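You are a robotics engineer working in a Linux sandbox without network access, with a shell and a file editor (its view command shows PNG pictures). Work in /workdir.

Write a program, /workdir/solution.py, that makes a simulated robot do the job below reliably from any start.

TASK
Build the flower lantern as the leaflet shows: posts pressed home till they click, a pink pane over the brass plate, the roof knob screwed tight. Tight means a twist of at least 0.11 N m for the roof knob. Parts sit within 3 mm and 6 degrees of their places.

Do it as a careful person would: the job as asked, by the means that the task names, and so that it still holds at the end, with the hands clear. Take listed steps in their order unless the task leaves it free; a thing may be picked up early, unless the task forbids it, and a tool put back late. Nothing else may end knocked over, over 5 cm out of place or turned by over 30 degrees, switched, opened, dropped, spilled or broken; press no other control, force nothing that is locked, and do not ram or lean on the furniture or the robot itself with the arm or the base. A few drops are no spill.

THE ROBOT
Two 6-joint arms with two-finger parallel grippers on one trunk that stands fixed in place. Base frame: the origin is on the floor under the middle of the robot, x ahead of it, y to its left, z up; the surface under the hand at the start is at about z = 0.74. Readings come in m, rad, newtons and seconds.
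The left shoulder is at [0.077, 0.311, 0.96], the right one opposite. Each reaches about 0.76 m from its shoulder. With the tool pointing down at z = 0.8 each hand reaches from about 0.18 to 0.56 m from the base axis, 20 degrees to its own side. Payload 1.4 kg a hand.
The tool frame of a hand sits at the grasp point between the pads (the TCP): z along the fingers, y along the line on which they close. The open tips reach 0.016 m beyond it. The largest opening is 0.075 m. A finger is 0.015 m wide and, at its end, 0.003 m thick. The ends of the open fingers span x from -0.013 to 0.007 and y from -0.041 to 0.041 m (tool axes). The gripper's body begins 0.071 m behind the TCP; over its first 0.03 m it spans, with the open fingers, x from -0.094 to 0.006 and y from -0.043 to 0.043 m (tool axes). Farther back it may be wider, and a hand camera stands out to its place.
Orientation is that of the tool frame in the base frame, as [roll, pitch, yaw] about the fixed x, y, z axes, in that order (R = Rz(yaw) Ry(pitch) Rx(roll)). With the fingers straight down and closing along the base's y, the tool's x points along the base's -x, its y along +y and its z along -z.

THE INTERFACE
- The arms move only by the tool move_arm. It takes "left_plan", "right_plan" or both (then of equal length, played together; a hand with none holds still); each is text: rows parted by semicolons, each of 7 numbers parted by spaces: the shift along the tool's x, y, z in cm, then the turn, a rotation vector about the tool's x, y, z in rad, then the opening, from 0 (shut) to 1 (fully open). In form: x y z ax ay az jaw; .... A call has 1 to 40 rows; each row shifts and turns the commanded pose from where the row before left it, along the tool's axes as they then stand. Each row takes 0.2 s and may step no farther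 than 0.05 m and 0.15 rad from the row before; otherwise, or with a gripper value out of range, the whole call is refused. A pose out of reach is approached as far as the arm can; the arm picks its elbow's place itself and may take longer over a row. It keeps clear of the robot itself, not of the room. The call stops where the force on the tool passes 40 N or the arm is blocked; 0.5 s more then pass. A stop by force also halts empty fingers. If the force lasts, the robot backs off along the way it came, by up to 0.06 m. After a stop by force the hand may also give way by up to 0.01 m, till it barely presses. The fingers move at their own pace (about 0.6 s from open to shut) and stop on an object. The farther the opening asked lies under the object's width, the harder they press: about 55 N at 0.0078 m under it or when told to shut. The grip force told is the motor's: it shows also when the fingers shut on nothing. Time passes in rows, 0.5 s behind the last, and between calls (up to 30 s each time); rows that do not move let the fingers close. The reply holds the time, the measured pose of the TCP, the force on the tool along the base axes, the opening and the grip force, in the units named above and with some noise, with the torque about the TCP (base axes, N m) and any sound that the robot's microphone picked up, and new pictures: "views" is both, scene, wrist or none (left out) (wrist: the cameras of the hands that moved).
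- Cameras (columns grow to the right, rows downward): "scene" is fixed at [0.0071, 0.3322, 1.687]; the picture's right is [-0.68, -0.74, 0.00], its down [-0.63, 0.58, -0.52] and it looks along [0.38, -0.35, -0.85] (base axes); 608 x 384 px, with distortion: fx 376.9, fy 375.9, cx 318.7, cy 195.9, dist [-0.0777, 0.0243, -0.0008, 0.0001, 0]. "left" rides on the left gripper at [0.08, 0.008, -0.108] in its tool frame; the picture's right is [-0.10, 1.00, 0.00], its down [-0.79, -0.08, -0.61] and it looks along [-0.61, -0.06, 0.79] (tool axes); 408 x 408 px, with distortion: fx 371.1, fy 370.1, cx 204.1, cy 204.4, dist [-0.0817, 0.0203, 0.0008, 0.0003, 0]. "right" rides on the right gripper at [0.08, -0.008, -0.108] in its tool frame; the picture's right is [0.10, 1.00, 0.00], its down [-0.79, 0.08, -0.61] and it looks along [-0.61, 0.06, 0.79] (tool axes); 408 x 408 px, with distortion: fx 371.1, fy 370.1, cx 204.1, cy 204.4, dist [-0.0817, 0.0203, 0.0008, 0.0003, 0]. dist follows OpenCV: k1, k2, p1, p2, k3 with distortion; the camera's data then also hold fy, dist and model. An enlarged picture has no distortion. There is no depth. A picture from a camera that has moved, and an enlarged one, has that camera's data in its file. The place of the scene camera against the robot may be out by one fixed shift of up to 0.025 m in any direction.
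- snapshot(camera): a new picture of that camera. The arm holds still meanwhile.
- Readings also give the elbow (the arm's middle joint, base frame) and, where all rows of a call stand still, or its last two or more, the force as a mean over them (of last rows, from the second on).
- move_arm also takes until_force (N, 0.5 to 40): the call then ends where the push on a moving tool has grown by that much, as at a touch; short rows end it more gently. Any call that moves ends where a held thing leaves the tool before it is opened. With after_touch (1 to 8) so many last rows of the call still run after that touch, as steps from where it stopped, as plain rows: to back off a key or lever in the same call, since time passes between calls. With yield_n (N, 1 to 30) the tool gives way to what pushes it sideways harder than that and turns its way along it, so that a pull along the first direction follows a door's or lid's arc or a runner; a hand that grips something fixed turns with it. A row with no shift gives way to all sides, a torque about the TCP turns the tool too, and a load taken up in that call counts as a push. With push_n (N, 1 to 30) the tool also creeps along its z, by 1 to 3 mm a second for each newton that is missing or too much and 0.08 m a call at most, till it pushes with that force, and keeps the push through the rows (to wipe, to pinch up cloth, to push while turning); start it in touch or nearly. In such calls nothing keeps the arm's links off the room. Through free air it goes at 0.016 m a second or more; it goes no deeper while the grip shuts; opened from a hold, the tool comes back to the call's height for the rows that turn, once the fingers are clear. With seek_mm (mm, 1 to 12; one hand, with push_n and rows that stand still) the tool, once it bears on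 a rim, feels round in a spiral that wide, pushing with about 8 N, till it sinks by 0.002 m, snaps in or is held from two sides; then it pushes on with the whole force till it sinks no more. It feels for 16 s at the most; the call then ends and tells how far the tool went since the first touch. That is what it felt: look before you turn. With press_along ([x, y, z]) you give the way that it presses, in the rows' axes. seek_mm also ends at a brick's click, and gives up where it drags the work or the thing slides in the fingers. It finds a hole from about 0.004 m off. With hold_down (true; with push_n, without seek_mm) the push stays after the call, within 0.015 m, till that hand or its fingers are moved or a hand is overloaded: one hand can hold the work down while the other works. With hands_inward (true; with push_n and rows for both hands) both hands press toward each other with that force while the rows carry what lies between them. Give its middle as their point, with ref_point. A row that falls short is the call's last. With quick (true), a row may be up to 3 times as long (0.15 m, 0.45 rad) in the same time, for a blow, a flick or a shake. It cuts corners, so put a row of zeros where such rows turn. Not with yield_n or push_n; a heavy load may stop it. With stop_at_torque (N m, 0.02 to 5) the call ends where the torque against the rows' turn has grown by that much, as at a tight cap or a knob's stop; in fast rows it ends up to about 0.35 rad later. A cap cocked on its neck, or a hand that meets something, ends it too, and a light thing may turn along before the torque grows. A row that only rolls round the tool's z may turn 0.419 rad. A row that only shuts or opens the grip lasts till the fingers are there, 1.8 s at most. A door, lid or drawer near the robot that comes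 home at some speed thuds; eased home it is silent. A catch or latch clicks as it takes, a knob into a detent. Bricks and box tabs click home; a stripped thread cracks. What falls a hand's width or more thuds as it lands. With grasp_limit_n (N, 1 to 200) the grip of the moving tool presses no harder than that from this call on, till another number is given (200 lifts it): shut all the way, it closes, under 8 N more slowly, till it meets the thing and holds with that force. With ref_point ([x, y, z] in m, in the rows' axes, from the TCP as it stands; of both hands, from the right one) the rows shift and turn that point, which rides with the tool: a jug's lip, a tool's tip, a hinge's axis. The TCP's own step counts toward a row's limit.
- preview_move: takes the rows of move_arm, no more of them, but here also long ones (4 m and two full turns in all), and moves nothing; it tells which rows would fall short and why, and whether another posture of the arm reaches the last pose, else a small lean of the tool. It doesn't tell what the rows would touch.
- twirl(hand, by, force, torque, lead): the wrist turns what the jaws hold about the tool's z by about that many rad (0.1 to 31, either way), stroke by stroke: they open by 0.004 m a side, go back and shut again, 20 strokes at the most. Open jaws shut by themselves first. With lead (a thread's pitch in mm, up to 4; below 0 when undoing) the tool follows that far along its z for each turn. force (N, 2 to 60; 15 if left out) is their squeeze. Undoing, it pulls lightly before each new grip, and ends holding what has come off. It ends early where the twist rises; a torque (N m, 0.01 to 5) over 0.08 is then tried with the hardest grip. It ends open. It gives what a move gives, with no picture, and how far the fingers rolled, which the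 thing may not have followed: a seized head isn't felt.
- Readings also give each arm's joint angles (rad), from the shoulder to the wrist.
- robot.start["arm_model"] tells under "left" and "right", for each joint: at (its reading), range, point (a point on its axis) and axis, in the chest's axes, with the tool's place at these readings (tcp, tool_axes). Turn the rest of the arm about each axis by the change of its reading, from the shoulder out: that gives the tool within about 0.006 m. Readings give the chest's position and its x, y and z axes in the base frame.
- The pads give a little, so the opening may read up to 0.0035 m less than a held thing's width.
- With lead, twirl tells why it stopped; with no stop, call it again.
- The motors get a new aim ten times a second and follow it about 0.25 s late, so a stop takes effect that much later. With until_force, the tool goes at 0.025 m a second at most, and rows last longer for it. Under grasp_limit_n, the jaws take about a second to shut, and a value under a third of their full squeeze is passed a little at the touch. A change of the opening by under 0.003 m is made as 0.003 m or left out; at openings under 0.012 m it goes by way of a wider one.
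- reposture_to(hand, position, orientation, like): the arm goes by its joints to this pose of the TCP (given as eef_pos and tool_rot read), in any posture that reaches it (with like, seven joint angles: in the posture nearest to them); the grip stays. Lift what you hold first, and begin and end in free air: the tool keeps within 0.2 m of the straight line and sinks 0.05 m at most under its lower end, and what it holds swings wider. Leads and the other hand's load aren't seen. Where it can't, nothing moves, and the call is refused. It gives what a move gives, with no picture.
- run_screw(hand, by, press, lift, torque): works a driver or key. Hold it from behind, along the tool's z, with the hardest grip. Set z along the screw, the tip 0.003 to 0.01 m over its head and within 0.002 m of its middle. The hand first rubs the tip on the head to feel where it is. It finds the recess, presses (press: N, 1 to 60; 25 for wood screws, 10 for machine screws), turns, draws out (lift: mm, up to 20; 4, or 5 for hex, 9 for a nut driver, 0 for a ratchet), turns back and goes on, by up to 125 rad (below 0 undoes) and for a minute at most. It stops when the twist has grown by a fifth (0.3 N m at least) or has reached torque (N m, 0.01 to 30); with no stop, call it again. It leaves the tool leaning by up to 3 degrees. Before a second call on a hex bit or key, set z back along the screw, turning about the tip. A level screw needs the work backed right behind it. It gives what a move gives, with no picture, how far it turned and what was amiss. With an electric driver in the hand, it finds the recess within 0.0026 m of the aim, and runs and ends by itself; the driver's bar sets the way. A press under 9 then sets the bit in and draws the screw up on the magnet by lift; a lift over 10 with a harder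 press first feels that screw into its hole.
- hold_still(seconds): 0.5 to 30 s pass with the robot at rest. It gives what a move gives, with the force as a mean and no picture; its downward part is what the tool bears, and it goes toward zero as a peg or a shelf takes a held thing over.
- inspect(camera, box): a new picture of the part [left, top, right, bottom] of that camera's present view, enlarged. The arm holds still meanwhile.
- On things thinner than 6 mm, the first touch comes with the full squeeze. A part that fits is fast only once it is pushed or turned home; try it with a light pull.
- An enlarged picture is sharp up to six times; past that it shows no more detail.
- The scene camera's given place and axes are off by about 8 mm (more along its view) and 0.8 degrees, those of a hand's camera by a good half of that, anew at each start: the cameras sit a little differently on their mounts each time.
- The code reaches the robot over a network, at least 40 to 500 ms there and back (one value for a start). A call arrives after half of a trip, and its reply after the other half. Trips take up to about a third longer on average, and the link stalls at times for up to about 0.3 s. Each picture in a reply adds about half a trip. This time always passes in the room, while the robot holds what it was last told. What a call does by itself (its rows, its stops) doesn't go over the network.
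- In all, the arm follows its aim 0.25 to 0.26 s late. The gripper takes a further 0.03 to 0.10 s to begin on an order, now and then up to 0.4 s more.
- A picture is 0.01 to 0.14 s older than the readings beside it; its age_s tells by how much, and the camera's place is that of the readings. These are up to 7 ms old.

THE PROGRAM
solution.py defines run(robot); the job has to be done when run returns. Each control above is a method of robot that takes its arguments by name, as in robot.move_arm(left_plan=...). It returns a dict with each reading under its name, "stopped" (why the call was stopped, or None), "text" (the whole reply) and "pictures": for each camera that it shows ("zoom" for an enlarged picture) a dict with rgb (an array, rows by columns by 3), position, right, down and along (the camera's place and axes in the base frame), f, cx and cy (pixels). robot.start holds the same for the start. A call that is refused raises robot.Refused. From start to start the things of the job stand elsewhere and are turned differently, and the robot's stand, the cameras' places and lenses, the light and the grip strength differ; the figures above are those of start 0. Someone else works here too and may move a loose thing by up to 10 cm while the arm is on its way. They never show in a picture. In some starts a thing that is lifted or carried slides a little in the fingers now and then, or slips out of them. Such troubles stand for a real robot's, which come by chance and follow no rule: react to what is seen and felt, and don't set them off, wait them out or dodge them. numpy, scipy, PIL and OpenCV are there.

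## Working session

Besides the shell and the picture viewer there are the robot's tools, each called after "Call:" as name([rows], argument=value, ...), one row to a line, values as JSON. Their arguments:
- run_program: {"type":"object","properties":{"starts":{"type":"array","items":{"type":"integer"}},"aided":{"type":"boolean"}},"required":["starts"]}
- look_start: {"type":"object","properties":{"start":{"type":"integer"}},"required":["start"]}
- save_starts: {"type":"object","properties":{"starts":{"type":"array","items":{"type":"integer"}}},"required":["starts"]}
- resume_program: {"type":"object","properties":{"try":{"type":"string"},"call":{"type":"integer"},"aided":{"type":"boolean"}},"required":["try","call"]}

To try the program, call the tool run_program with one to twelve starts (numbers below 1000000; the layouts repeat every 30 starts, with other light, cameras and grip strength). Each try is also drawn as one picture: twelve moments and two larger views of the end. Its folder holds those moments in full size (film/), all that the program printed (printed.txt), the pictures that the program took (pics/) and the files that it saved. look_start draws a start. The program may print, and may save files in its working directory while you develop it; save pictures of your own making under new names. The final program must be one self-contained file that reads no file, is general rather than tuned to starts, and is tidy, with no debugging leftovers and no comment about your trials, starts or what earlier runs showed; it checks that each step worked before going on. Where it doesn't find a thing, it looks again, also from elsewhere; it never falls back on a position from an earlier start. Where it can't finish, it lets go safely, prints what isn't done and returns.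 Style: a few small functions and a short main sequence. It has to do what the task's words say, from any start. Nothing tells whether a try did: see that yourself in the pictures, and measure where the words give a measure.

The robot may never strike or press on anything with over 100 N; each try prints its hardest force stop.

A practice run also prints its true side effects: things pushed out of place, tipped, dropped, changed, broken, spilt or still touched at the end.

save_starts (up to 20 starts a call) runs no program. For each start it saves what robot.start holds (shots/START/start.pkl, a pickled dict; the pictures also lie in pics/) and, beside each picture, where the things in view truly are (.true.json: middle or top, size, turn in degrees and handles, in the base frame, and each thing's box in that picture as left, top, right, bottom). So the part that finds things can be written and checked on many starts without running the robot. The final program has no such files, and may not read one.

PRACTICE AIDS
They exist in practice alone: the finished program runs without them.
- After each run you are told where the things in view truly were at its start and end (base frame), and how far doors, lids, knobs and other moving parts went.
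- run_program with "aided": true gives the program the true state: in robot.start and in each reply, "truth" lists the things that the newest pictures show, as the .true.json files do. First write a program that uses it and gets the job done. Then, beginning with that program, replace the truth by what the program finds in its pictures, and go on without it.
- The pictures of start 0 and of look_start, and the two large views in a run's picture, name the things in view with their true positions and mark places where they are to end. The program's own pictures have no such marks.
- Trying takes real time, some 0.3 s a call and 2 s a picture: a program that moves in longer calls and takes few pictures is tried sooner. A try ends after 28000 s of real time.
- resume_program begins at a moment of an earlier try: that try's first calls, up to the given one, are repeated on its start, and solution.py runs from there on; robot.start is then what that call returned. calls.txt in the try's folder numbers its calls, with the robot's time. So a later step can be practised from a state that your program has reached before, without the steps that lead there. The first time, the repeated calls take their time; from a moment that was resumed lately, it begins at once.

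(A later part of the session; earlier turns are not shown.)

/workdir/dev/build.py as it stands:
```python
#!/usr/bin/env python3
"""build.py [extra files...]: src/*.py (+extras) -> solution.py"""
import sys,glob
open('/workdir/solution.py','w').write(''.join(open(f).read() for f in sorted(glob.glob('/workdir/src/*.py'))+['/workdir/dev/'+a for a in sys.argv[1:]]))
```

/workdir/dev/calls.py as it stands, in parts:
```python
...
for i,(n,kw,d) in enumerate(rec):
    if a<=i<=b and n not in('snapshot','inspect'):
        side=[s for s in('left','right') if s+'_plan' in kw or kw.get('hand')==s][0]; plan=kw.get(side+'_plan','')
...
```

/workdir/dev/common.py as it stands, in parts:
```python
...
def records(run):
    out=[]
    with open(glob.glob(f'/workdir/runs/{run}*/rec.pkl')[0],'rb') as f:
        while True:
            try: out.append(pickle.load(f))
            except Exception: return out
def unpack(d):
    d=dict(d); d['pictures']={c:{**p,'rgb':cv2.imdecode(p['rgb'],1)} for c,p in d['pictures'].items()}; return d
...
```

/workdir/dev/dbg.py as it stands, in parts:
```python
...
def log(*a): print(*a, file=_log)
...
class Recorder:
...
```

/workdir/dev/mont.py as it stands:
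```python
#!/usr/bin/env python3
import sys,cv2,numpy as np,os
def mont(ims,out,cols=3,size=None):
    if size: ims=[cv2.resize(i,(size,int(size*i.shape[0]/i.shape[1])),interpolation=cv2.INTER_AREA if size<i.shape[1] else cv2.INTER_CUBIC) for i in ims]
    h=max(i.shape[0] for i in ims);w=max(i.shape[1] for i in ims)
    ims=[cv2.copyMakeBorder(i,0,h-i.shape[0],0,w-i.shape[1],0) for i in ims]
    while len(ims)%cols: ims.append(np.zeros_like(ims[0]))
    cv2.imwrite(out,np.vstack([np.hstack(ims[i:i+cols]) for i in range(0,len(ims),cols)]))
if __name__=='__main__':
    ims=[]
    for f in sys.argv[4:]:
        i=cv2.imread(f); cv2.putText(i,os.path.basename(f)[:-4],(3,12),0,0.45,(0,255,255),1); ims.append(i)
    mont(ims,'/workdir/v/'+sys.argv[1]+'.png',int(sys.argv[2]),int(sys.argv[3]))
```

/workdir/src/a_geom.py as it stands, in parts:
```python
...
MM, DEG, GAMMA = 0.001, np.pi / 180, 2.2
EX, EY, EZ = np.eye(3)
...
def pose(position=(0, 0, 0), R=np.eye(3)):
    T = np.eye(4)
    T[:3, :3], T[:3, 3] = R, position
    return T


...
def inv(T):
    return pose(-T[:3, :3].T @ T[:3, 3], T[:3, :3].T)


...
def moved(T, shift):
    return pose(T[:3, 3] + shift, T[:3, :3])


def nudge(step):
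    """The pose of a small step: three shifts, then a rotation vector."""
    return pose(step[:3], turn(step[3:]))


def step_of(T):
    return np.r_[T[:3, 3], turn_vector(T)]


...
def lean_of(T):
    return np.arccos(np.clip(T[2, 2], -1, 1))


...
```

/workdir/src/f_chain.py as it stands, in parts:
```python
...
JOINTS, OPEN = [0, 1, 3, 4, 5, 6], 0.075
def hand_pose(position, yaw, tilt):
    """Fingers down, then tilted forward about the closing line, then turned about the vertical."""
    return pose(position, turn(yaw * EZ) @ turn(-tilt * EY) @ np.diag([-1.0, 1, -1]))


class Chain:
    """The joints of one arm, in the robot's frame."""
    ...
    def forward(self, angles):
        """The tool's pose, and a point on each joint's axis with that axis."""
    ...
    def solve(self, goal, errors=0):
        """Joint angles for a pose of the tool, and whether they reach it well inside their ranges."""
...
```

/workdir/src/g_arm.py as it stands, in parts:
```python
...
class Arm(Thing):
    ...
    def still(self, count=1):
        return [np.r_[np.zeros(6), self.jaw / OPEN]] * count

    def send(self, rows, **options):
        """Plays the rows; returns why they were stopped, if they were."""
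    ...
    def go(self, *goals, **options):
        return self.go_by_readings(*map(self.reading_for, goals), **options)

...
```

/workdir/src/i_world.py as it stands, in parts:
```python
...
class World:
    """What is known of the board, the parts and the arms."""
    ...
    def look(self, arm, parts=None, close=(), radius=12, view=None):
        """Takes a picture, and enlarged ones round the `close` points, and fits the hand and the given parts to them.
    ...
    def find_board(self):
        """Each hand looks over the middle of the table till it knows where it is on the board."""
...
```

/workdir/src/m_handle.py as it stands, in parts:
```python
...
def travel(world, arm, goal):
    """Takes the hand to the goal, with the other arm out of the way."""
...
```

View /workdir/v/a.png

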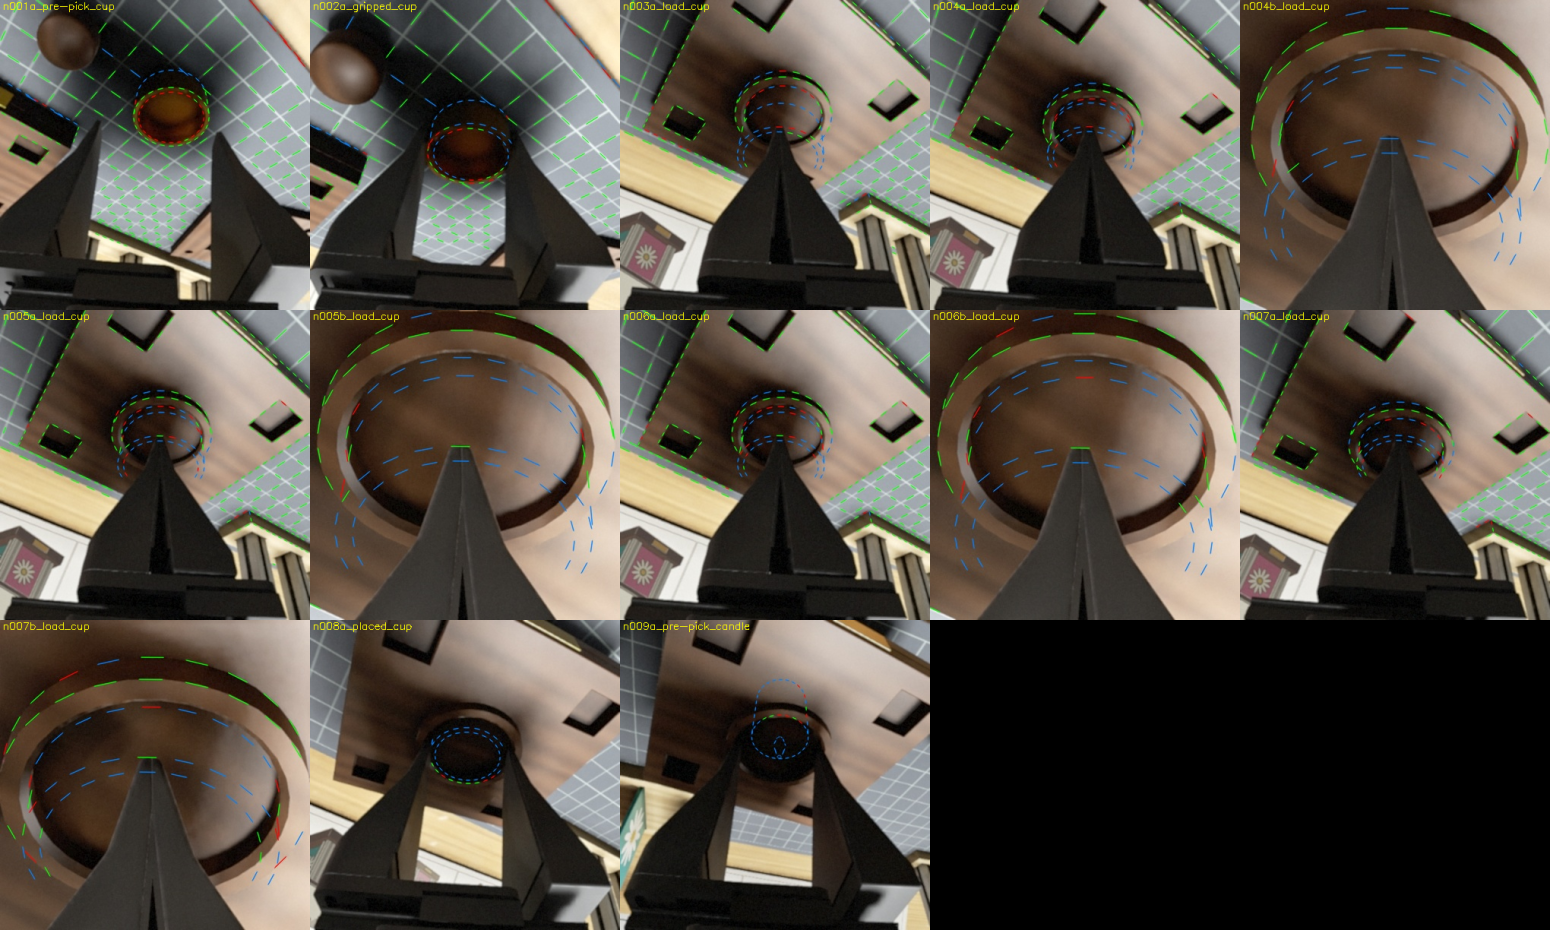

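```bash
cd /workdir && ls runs/014_start21/film; python3 -c "
import cv2; i=cv2.imread('runs/014_start21/film.png'); print(i.shape); h=i.shape[0]; cv2.imwrite('v/a.png',i[int(h*.55):])"; cat > dev/t14.py <<'E'
from common import *
rec=records(sys.argv[1]); a,b=int(sys.argv[2]),int(sys.argv[3]); side=sys.argv[4]
C=Chain(unpack(rec[0][2]),side); last=None
for i,(n,kw,d) in enumerate(rec):
    if n=='move_arm' and side+'_plan' in kw:
        q=np.array(d[side+'_joint angles'])[JOINTS]
        T=pose(d[side+'_eef_pos'],Rotation.from_euler('xyz',d[side+'_tool_rot']).as_matrix())
        if a<=i<=b:
            rows=np.array([[float(x) for x in r.split()] for r in kw[side+'_plan'].split(';')]); s=rows[:,:6].sum(0)*[.01,.01,.01,1,1,1]
            F,p,ax=C.forward(q); J=np.c_[np.cross(ax,F[:3,3]-p),ax].T; R=T[:3,:3]
            dq=np.linalg.solve(J,np.r_[R@s[:3],R@s[3:]]); got=step_of(inv(lastT)@T); dg=np.linalg.solve(J,np.r_[R@got[:3],R@got[3:]])
            tau=J.T@np.r_[d[side+'_wrist_force'],d[side+'_moment']]
            print(i,len(rows),'cmd',np.round(dq*1e3,0),'got',np.round(dg*1e3,0),'tau',-tau,d['time_s'])
        last,lastT=q,T
E
cd dev; python3 t14.py 014 31 62 right
```

```text
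00_0s.png
01_14s.png
02_22s.png
03_38s.png
04_54s.png
05_67s.png
06_73s.png
07_85s.png
08_97s.png
09_109s.png
10_116s.png
11_124s.png
(1000, 1280, 3)
31 4 cmd [  9.  64.  13. -86. -16.   1.] got [ 10.  68.  -0. -73. -16.   1.] tau [ 0.09  0.87  0.54  0.02 -0.04 -0.03] 66.8
32 2 cmd [ 0. -3. 10. -6.  2.  0.] got [  0.  -2.  15. -12.  -0.   0.] tau [ 0.19  0.5   1.13  0.76 -0.08 -0.05] 68.0
33 2 cmd [-0. -1. -1.  3.  3. -0.] got [-0.  1. -1.  2. -0. -0.] tau [-0.1   0.    0.13  0.11  0.04 -0.  ] 69.2
34 2 cmd [ 0. -1. -1.  2.  3. -0.] got [ 0.  0.  0.  0. -0.  0.] tau [ 0.2   0.26  0.44  0.28 -0.07  0.01] 70.4
35 2 cmd [ 0. -1. -1.  2.  3. -0.] got [ 0. -1. -6.  5.  6.  0.] tau [ 0.07 -0.74 -1.48 -0.97 -0.02  0.06] 71.6
36 2 cmd [ 0. -1.  4. -2. -1. -0.] got [-0.  0.  4.  1. -1. -2.] tau [-0.16  0.79  1.27  0.76  0.09 -0.07] 72.8
37 1 cmd [ 0.  0.  0.  0. -0.  0.] got [ 1. -4.  8. -5.  4. -2.] tau [ 0.35 -0.32  0.08  0.22 -0.12 -0.01] 74.5
39 3 cmd [ -1. -44. -31.  75.  -0.  -1.] got [ -0. -48. -19.  66.  -2.  -0.] tau [-0.27 -1.05 -0.91 -0.26  0.02  0.02] 76.5
40 10 cmd [-290.  350. -711.  379.  -14. -185.] got [-299.  317. -662.  363.  -11. -191.] tau [-0.13  0.11 -0.54 -0.69  0.02 -0.03] 80.0
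42 2 cmd [  4. -12.  47. -46.   8.   2.] got [  4.  -4.  47. -46.   2.  -0.] tau [ 0.35  0.97  1.95  1.55 -0.14  0.09] 81.7
43 2 cmd [  1.  -8.  10. -10.   7.   1.] got [  0. -13.  21. -19.   7.   0.] tau [0.03 0.76 2.02 1.73 0.01 0.02] 82.9
44 2 cmd [ 0.  2. -5.  4.  2.  0.] got [ 0. -0. -0.  0.  0.  0.] tau [ 0.35  0.49  1.61  1.45 -0.05  0.03] 84.1
45 2 cmd [ 0.  2. -5.  4.  2.  0.] got [ 0.  0.  0.  0. -0.  0.] tau [ 0.47  0.32  1.85  1.79 -0.17  0.1 ] 85.3
46 2 cmd [ 0.  2. -5.  4.  2.  0.] got [ 3. -0. -1. -1.  5. -1.] tau [ 0.04 -0.33  0.35  0.56  0.    0.05] 86.5
49 2 cmd [-0.  3. -7.  5. -2.  1.] got [ 2. -1. -2. -0. -0.  1.] tau [ 0.19 -0.63 -0.6  -0.27 -0.05  0.08] 88.7
50 2 cmd [-2.  3. -5.  5. -2.  0.] got [ -2.   2. -10.   4.  -2.   3.] tau [0.07 0.64 0.91 0.63 0.   0.06] 89.9
51 2 cmd [-0.  2.  2.  2. -1. -2.] got [ 0.  6. -6.  9.  0.  0.] tau [ 0.26 -0.61 -1.58 -1.37 -0.06  0.  ] 91.0
52 2 cmd [-1. -3.  7. -4. -1. -2.] got [-0. -3. 13. -5.  0. -0.] tau [ 0.18  0.63  1.11  0.83 -0.02 -0.05] 92.2
53 2 cmd [-1. -0. -3. -1. -1. -2.] got [ -0.   3. -11.   4.   1.  -0.] tau [-0.17 -1.22 -1.75 -1.19  0.04 -0.03] 93.4
56 2 cmd [-1.  0.  0. -2. -1. -2.] got [ -2.   3. -10.   3.  -1.   0.] tau [ 0.16 -0.65 -1.83 -1.6  -0.08  0.02] 95.6
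57 2 cmd [ 0. -2.  8. -4. -1. -2.] got [ 1. -4. 20. -9. -0. -2.] tau [-0.21 -0.1   1.54  1.73  0.07 -0.05] 96.8
58 2 cmd [-0.  1. -7.  3. -0. -0.] got [  0.   6. -21.   9.  -0.  -1.] tau [-0.06 -1.14 -1.38 -0.84  0.01 -0.07] 98.0
59 2 cmd [-0. -3.  9. -4. -0.  1.] got [ 0. -2.  7. -2. -0. -2.] tau [ 0.39  0.86  1.57  1.19 -0.13  0.  ] 99.2
62 5 cmd [  0.  16.  19. -35.   0.   0.] got [  1.   9.  27. -40.   1.   2.] tau [ 0.04  0.77  0.61  0.2   0.01 -0.04] 102.0
```

View /workdir/v/a.png

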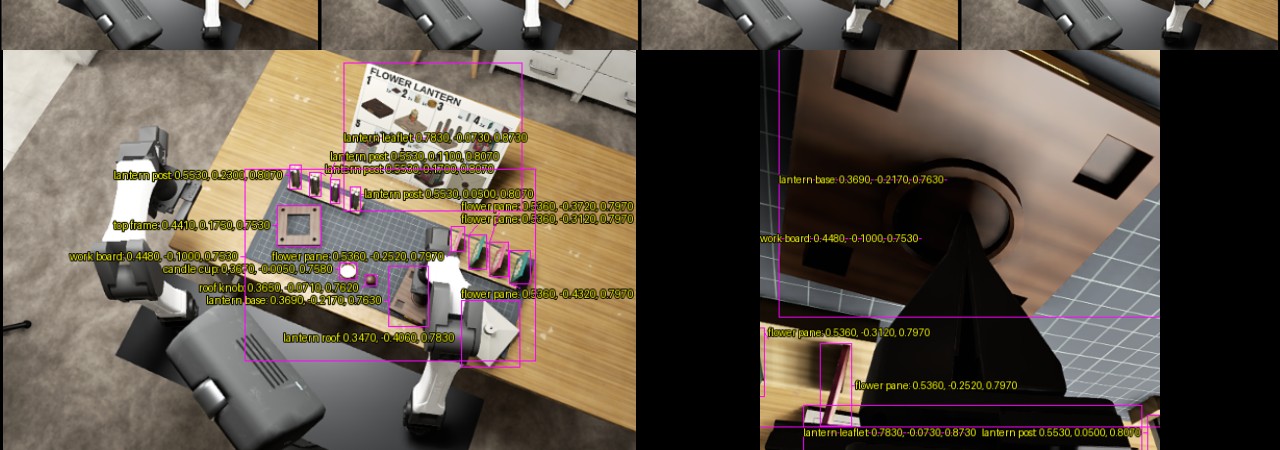

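```bash
cd /workdir && cat > dev/x6.py <<'E'
def run(robot):
    robot = Recorder(robot)
    W = World(robot); W.find_board()
    arm = W.arms[1]
    travel(W, arm, hand_pose([-.1, -.03, .15], 20 * DEG, 10 * DEG)); W.look(arm)
    travel(W, arm, hand_pose([0, 0, .12], 30 * DEG, 10 * DEG)); W.look(arm)
    T0 = arm.reading; cmd = np.zeros(3)
    def step(d, n=1, still=1, **kw):
        d = np.array(d, float); cmd[:] += d
        rows = [np.r_[d / n / 10 @ T0[:3, :3], 0, 0, 0, 1]] * n + arm.still(still)
        arm.send(rows, **kw)
        return np.round((arm.reading[:3, 3] - T0[:3, 3]) / MM - cmd, 1)
    def show(name, out): log(name, ' '.join(','.join(f'{v:.1f}' for v in o) for o in out))
    show('still1', [step([0, 0, 0], 1, 0) for _ in range(8)])
    show('still10', [step([0, 0, 0], 10, 0) for _ in range(6)])
    for ax in range(3):
        for sg in (1, -1):
            show(f'ramp{ax}{sg}', [step(np.eye(3)[ax] * .4 * sg) for _ in range(10)])
    def cycle(up, n, shift=(0, 0, 0), **kw):
        step([shift[0], shift[1], up], 2, 0); return step([0, 0, -up], n, **kw)
    for up, n, kw in ((4, 2, dict(still=0)), (4, 10, dict(still=0)), (10, 3, dict(still=0)), (10, 20, dict(still=0)), (10, 3, dict(still=8)), (10, 3, dict(still=0, until_force=15))):
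        show(f'cycle{up},{n},{kw}', [cycle(up, n, s, **kw) for s in ((0, 0), (0, 0), (1, 0), (0, 1), (-1, 0), (0, -1))])
    step([0, 0, 12], 2)
    show('down', [step([0, 0, -2], 2, 0) for _ in range(12)])
    step([0, 0, 24], 2)
    show('downU', [step([0, 0, -2], 2, 0, until_force=15) for _ in range(12)])
    step([0, 0, 24], 2)
    show('downS', [step([0, 0, -2], 8, 0) for _ in range(12)])
    for arm in W.arms[::-1]:
        arm.jaw = .04
        travel(W, arm, hand_pose([-.11, -.035, .04], 0, 0)); W.look(arm); W.look(arm)
        arm.go(moved(arm.T, -.03 * EZ), stride=.002, until_force=6); log('touch', arm.reply['stopped'], arm.T[:3, 3] / MM, arm.force); W.look(arm); log(arm.T[:3, 3] / MM, lean_of(arm.T) / DEG, arm.mount[:3, 3] / MM)
        arm.go(moved(arm.T, .03 * EZ))
E
cd dev && ./build.py dbg.py x6.py
```

```text
(no output)
```

Call:
run_program(starts=[24])

```text
start 24: the program crashed; ended at 313 s after 207 calls; force stops 0; side effects: none; picture: runs/015_start24/film.png
truly, at the start (base frame, m): candle cup middle [0.317, 0.021, 0.758], turned 144.0 degrees; battery candle middle [0.347, -0.22, 0.778], turned 32.0 degrees; flower pane middle [0.536, -0.252, 0.797], turned 0.0 degrees; flower pane middle [0.536, -0.312, 0.797], turned 0.0 degrees; flower pane middle [0.536, -0.432, 0.797], turned 0.0 degrees; flower pane middle [0.536, -0.372, 0.797], turned 0.0 degrees; top frame middle [0.414, 0.214, 0.753], turned -51.0 degrees; lantern roof middle [0.349, -0.464, 0.783], turned 158.0 degrees; lantern post middle [0.553, 0.23, 0.807], turned -90.0 degrees; lantern post middle [0.553, 0.17, 0.807], turned -90.0 degrees; lantern post middle [0.553, 0.11, 0.807], turned -90.0 degrees; lantern post middle [0.553, 0.05, 0.807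], turned -90.0 degrees; roof knob middle [0.349, -0.282, 0.762], turned 176.0 degrees; work board middle [0.448, -0.1, 0.753], turned -90.0 degrees; lantern base middle [0.493, -0.1, 0.763], turned -90.0 degrees
truly, at the end (base frame, m): candle cup middle [0.317, 0.021, 0.758], turned 144.0 degrees; battery candle middle [0.347, -0.22, 0.778], turned 32.0 degrees; flower pane middle [0.536, -0.252, 0.797], turned 0.0 degrees; flower pane middle [0.536, -0.312, 0.797], turned 0.0 degrees; flower pane middle [0.536, -0.432, 0.797], turned 0.0 degrees; flower pane middle [0.536, -0.372, 0.797], turned 0.0 degrees; top frame middle [0.414, 0.214, 0.753], turned -51.0 degrees; lantern roof middle [0.349, -0.464, 0.783], turned 158.0 degrees; lantern post middle [0.553, 0.17, 0.807], turned -90.0 degrees; lantern post middle [0.553, 0.05, 0.807], turned -90.0 degrees; roof knob middle [0.349, -0.282, 0.762], turned 176.0 degrees; work board middle [0.448, -0.1, 0.753], turned -90.0 degrees
Traceback (most recent call last):
  File "solution.py", line 1240, in run
    travel(W, arm, hand_pose([-.11, -.035, .04], 0, 0)); W.look(arm); W.look(arm)
    ~~~~~~^^^^^^^^^^^^^^^^^^^^^^^^^^^^^^^^^^^^^^^^^^^^^
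  File "solution.py", line 1040, in travel
    if arm.go(*route(world, arm, goal)):
               ~~~~~^^^^^^^^^^^^^^^^^^
  File "solution.py", line 1029, in route
    raise Trouble(f"the {arm.side} arm found no free way")
<run_path>.Trouble: the left arm found no free way
```

```bash
cd /workdir && cat runs/015_start24/log.txt | cut -c1-300
```

```text
still1 -0.1,0.0,-0.1 -0.1,0.0,-0.2 -0.1,0.0,-0.2 -0.1,0.0,-0.2 -0.2,0.0,-0.3 -0.2,0.0,-0.3 -0.2,0.0,-0.3 -0.2,0.0,-0.3
still10 -0.2,0.0,-0.4 -0.2,0.0,-0.4 -0.2,0.0,-0.5 -0.2,-0.1,-0.5 -0.2,-0.1,-0.5 -0.2,-0.1,-0.4
ramp01 0.9,0.5,0.9 1.9,0.4,0.5 2.9,1.0,0.3 3.2,1.4,0.1 3.7,0.8,0.4 3.7,1.2,0.5 3.8,1.6,0.4 4.1,2.0,0.6 4.3,2.0,-0.5 5.4,1.9,0.4
ramp0-1 4.7,1.6,-0.7 5.1,1.6,-0.7 5.4,1.6,-0.7 3.7,1.0,-2.5 4.1,1.0,-2.4 3.4,0.7,-2.0 3.8,0.7,-2.0 4.1,1.7,-2.1 3.8,1.1,-1.2 3.0,0.7,-2.2
ramp11 2.7,0.4,-1.7 2.9,0.8,-1.5 2.9,0.4,-1.6 3.8,0.9,-0.6 3.4,1.4,-0.7 3.4,1.6,0.1 3.7,0.9,0.6 3.8,1.6,1.1 3.9,1.2,1.1 3.7,2.2,2.0
ramp1-1 3.5,2.9,1.9 2.4,1.9,0.3 1.5,1.8,-0.3 2.5,2.1,0.8 2.3,2.5,0.6 2.9,2.3,0.5 2.9,2.3,0.5 3.2,2.1,0.3 2.5,1.2,-1.2 2.7,1.7,-1.2
ramp21 2.6,1.3,-1.8 2.6,1.2,-2.2 2.6,1.2,-2.6 2.8,0.9,-2.4 3.0,0.6,-2.3 4.1,1.0,-0.5 4.6,1.6,-0.2 3.6,1.7,-0.6 3.6,1.8,-1.2 4.1,0.8,-0.9
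ramp2-1 3.0,0.7,-1.0 2.8,1.1,-0.8 2.7,1.4,-1.3 2.9,1.3,-0.7 2.8,1.8,-0.5 2.8,1.8,-0.1 3.0,1.0,-0.5 2.8,1.5,-0.2 2.8,1.5,0.2 2.7,0.8,-0.8
cycle4,2,{'still': 0} 2.7,1.6,-0.5 2.2,1.2,0.2 4.5,1.5,1.4 3.3,1.6,1.0 1.4,0.7,-1.1 0.8,0.4,-1.6
cycle4,10,{'still': 0} 3.0,1.9,1.1 1.1,0.9,-1.9 1.8,0.4,-0.8 0.5,0.7,-1.2 0.0,-0.3,-1.3 0.1,0.0,-1.6
cycle10,3,{'still': 0} 0.6,-0.5,-0.7 0.9,0.2,1.3 1.4,0.0,1.6 0.8,0.0,1.7 1.0,-0.9,-0.5 -0.2,-1.3,-2.0
cycle10,20,{'still': 0} -0.5,-1.6,-1.9 -1.3,-1.4,-1.1 -0.3,-1.7,1.5 -1.8,-2.5,-1.7 -2.4,-2.9,-2.4 -2.8,-3.3,-1.9
cycle10,3,{'still': 8} -4.5,-4.1,-1.9 -2.3,-4.4,0.0 -2.4,-3.9,-0.7 -3.2,-5.3,-1.0 -1.6,-3.6,1.3 -1.3,-3.2,0.3
cycle10,3,{'still': 0, 'until_force': 15} -2.6,-3.1,-0.1 -2.0,-2.7,-0.4 -3.1,-3.2,-1.5 -3.0,-3.1,0.1 -2.1,-3.4,0.0 -1.4,-2.8,0.4
down -2.1,-3.8,-1.7 -1.3,-3.0,0.1 -1.2,-2.9,0.6 -1.5,-3.3,0.0 -1.9,-3.7,-0.7 -1.5,-3.3,-0.1 -2.1,-3.7,-0.4 -1.3,-2.9,0.3 -1.0,-2.9,0.2 0.0,-2.9,0.7 0.3,-2.7,0.2 -0.2,-3.2,-0.1
downU -1.0,-4.9,-3.8 -0.5,-4.9,-2.3 -0.4,-4.5,-1.5 0.0,-3.3,-1.0 -0.1,-3.2,0.7 -1.2,-4.0,-1.4 -1.3,-3.7,-0.8 -0.4,-3.6,0.1 -0.8,-3.6,-0.2 -1.0,-4.0,-0.2 0.0,-3.9,0.7 0.0,-4.3,-0.5
downS -0.9,-4.1,-1.2 -0.5,-4.2,-0.7 1.4,-3.1,0.5 0.6,-3.4,0.4 0.8,-3.7,2.2 1.1,-2.4,2.5 1.9,-2.4,3.4 1.7,-3.4,2.9 1.8,-2.9,3.1 2.3,-2.9,4.4 2.6,-2.4,4.1 2.0,-2.7,4.1
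touch stopped in row 8 (right hand): the force on the tool changed by as much as was asked; the commanded pose now lies on the row's line, as far along as the tool got [-108.97  -35.83   28.04] [-0.3 -0.3 -0.6]
[-108.74  -35.95   27.79] 179.47103671473556 [ 81.31  -7.82 -98.69]
```

```bash
cd /workdir/dev && cat > t15.py <<'E'
from common import *
import matplotlib; matplotlib.use('Agg'); import matplotlib.pyplot as plt
rec=records('015'); side='right'
C=Chain(unpack(rec[0][2]),side); Q=[];G=[];TA=[]; cmd=None
first=[i for i,(n,kw,d) in enumerate(rec) if n=='snapshot'][3]
for i,(n,kw,d) in enumerate(rec):
    if n=='move_arm' and side+'_plan' in kw:
        q=np.array(d[side+'_joint angles'])[JOINTS]
        T=pose(d[side+'_eef_pos'],Rotation.from_euler('xyz',d[side+'_tool_rot']).as_matrix())
        if i<first: cmd=T; T0=T; q0=q; continue
        if len(Q)>183: break
        for r in kw[side+'_plan'].split(';'): cmd=cmd@nudge(np.array([float(x) for x in r.split()])[:6]*[.01,.01,.01,1,1,1])
        F,p,ax=C.forward(q0); J=np.c_[np.cross(ax,F[:3,3]-p),ax].T; R=T0[:3,:3]
        f=lambda X:np.linalg.solve(J,np.r_[R@step_of(inv(T0)@X)[:3],R@step_of(inv(T0)@X)[3:]])*1e3
        Q.append(f(cmd));G.append(f(T));TA.append(-J.T@np.r_[d[side+'_wrist_force'],d[side+'_moment']])
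        if d['stopped']: print(i,d['stopped'][:60])
Q,G,TA=map(np.array,(Q,G,TA))
fig,a=plt.subplots(6,1,figsize=(14,10))
for j in range(6): a[j].plot(Q[:,j],'.-');a[j].plot(G[:,j],'.-');a[j].plot(G[:,j]-Q[:,j],'k');a[j].twinx().plot(TA[:,j],'g',lw=.5);a[j].grid()
plt.tight_layout();plt.savefig('/workdir/v/a.png',dpi=95)
print(rec[first+20][2]['text'])
E
python3 t15.py
```

```text
Traceback (most recent call last):
  File "/workdir/dev/t15.py", line 2, in <module>
    import matplotlib; matplotlib.use('Agg'); import matplotlib.pyplot as plt
    ^^^^^^^^^^^^^^^^^
ModuleNotFoundError: No module named 'matplotlib'
```

View /workdir/v/a.png

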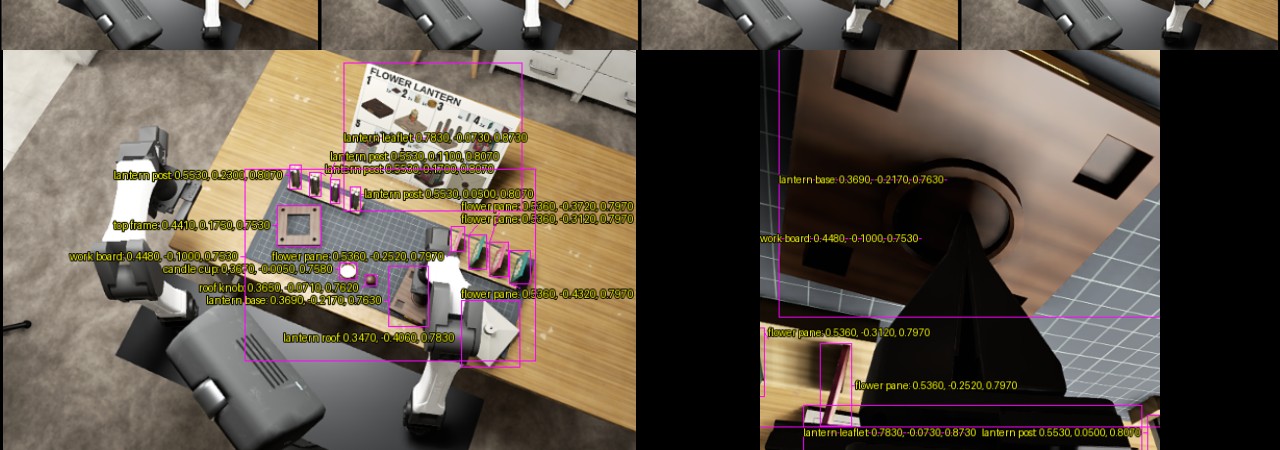

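```bash
cd /workdir; ls; wc -l src/*.py dev/*.py; cat src/a_geom.py src/b_shape.py
```

```text
dev
pics
runs
shots
solution.py
src
start0
v
   75 src/a_geom.py
  110 src/b_shape.py
  145 src/c_kit.py
  173 src/d_vision.py
   66 src/e_grid.py
  109 src/f_chain.py
  110 src/g_arm.py
   57 src/h_parts.py
   90 src/i_world.py
   94 src/k_plan.py
  103 src/m_handle.py
    4 dev/build.py
    7 dev/calls.py
   41 dev/common.py
   77 dev/dbg.py
   44 dev/kin.py
   27 dev/lib0.py
   57 dev/models0.py
   13 dev/mont.py
   24 dev/t1.py
   27 dev/t10.py
   17 dev/t11.py
   17 dev/t12.py
   61 dev/t13.py
   14 dev/t14.py
   21 dev/t15.py
   22 dev/t2.py
   20 dev/t3.py
   15 dev/t4.py
   22 dev/t5.py
   12 dev/t6.py
   26 dev/t7.py
   23 dev/t8.py
   27 dev/t9.py
   17 dev/x1.py
   24 dev/x2.py
   24 dev/x3.py
    9 dev/x4.py
   10 dev/x5.py
   33 dev/x6.py
 1867 total
import cv2
import numpy as np
from scipy.linalg import block_diag
from scipy.ndimage import gaussian_filter1d
from scipy.optimize import linprog
from scipy.spatial import ConvexHull
from scipy.spatial.transform import Rotation

MM, DEG, GAMMA = 0.001, np.pi / 180, 2.2
EX, EY, EZ = np.eye(3)


class Trouble(Exception):
    """A step did not work."""


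# ---------------------------------------------------------------- geometry

def turn(vector):
    return cv2.Rodrigues(np.array(vector, float))[0]


def turn_vector(R):
    return Rotation.from_matrix(R[:3, :3]).as_rotvec()


def pose(position=(0, 0, 0), R=np.eye(3)):
    T = np.eye(4)
    T[:3, :3], T[:3, 3] = R, position
    return T


def upright(x, y, z=0.0, yaw=0.0):
    return pose([x, y, z], turn(yaw * EZ))


def inv(T):
    return pose(-T[:3, :3].T @ T[:3, 3], T[:3, :3].T)


def apply(T, points):
    return np.asarray(points, float) @ T[:3, :3].T + T[:3, 3]


def moved(T, shift):
    return pose(T[:3, 3] + shift, T[:3, :3])


def nudge(step):
    """The pose of a small step: three shifts, then a rotation vector."""
    return pose(step[:3], turn(step[3:]))


def step_of(T):
    return np.r_[T[:3, 3], turn_vector(T)]


def unit(v):
    return v / np.maximum(np.linalg.norm(v, axis=-1, keepdims=True), 1e-12)


def spread(shift_mm, turn_deg):
    return np.r_[np.broadcast_to(shift_mm, 3) * MM, np.broadcast_to(turn_deg, 3) * DEG]


def yaw_of(T):
    return np.arctan2(T[1, 0] - T[0, 1], T[0, 0] + T[1, 1])


def lean_of(T):
    return np.arccos(np.clip(T[2, 2], -1, 1))


def wrap(angle, period):
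    return (angle + period / 2) % period - period / 2


# ---------------------------------------------------------------- shapes of the things

CREASE, OUTLINE, CORNER, RULING = range(4)
SQUARE = np.array([[1.0, 1], [-1, 1], [-1, -1], [1, -1]])
ROUND = np.array([[np.cos(a), np.sin(a)] for a in np.arange(24) * np.pi / 12])


class Shape:
    """Short pieces of a thing's edges, and convex blocks that hide what is behind them. Built in mm."""

    def __init__(self):
        self.rows, self.blocks = [], []

    def line(self, a, b, face1=EZ, face2=EZ, kind=CREASE, piece=6):
        a, b = np.array(a, float), np.array(b, float)
        n = max(1, round(np.linalg.norm(b - a) / piece))
        for i in range(n):
            middle = a + (b - a) * (i + 0.5) / n
            self.rows.append(np.r_[middle * MM, (b - a) / (2 * n) * MM, face1, face2, kind])

    def surface(self, outline, profile, at=(0, 0), piece=6):
        """Sweeps a profile of (half width, height) round an outline; the material is on the profile's left."""
        rings = [np.c_[outline * width + at, np.full(len(outline), z)] for width, z in profile]
        faces = [unit(np.cross(np.roll(a + b, -1, 0) - a - b, b - a)) for a, b in zip(rings, rings[1:])]
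        for i in range(len(outline)):
            for k, face in enumerate(faces):
                if abs(face[i, 2]) < 0.99:
                    kind = CREASE if len(outline) == 4 else OUTLINE
                    self.line(rings[k][i], rings[k + 1][i], face[i - 1], face[i], kind, piece)
            j = (i + 1) % len(outline)
            for k in range(1, len(faces)):
                one, two = faces[k - 1][i], faces[k][i]
                bulges = one @ (rings[k + 1][i] - rings[k][i]) < 0
                kind = OUTLINE if one @ two > 0.87 else CREASE if bulges else CORNER
                self.line(rings[k][i], rings[k][j], one, two, kind, piece)

    def block(self, outline, low, high, at=(0, 0)):
        outline = outline[::3] if len(outline) > 12 else outline
        a, b = (np.c_[outline * width + at, np.full(len(outline), z)] * MM for width, z in (low, high))
        normals = np.r_[unit(np.cross(np.roll(a + b, -1, 0) - a - b, b - a)), [-EZ, EZ]]
        self.blocks.append((normals, (normals * np.r_[a, a[:1], b[:1]]).sum(1)))

    def solid(self, outline, profile, at=(0, 0), piece=6):
        self.surface(outline, [(0, profile[0][1])] + profile + [(0, profile[-1][1])], at, piece)
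        for low, high in zip(profile, profile[1:]):
            if high[1] > low[1]:
                self.block(outline, low, high, at)

    def hole(self, outline, width, z, at=(0, 0), piece=6, face=EZ):
        ring = np.c_[outline * width + at, np.full(len(outline), z)]
        for a, b in zip(ring, np.roll(ring, -1, 0)):
            self.line(a, b, face, face, piece=piece)

    def hull(self, points):
        planes = np.unique(ConvexHull(np.array(points) * MM).equations.round(6), axis=0)
        self.blocks.append((planes[:, :3], -planes[:, 3]))

    def done(self):
        rows = np.array(self.rows).reshape(-1, 13)
        self.middle, self.half, self.face1, self.face2 = (rows[:, i:i + 3] for i in (0, 3, 6, 9))
        self.kind = rows[:, 12].astype(int)
        self.normals = np.concatenate([np.zeros((0, 3))] + [normals for normals, _ in self.blocks])
        self.offsets = np.concatenate([[]] + [offsets for _, offsets in self.blocks])
        self.firsts = np.cumsum([0] + [len(offsets) for _, offsets in self.blocks])[:-1]
        self.radius = np.linalg.norm(self.middle, axis=1).max() if len(rows) else np.inf
        return self


class Thing:
    """A shape at a pose, given in the board's frame or in that of its holder."""

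    def __init__(self, shape, local, holder=None, name=""):
        self.shape, self.local, self.holder, self.name = shape, local, holder, name

    @property
    def T(self):
        return self.holder.T @ self.local if self.holder else self.local

    def chain(self):
        return [self] + (self.holder.chain() if self.holder else [])


def hidden(eye, points, things, shrink=0.4 * MM):
    """Which of the points lie behind a block of one of the things, seen from the eye."""
    covered = np.zeros(len(points), bool)
    for thing in things:
        shape, back = thing.shape, inv(thing.T)
        if not shape.blocks:
            continue
        origin = apply(back, eye)
        slope = (apply(back, points) - origin) @ shape.normals.T + 1e-12
        crossing = (shape.offsets - shrink - shape.normals @ origin) / slope
        enter = np.maximum.reduceat(np.where(slope < 0, crossing, 0), shape.firsts, axis=1)
        leave = np.minimum.reduceat(np.where(slope > 0, crossing, 1), shape.firsts, axis=1)
        covered |= (np.maximum(enter, 0) < np.minimum(leave, 1)).any(1)
    return covered


def clearance(points, radii, things, enough=0.03):
    """The least room between balls round the points and the blocks of the things."""
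    room = enough
    for thing in things:
        shape, T = thing.shape, thing.T
        near = np.linalg.norm(points - T[:3, 3], axis=1) - radii < shape.radius + room
        if near.any():
            gaps = apply(inv(T), points[near]) @ shape.normals.T - shape.offsets
            room = min(room, (np.maximum.reduceat(gaps, shape.firsts, axis=1).min(1) - radii[near]).min())
    return room
```

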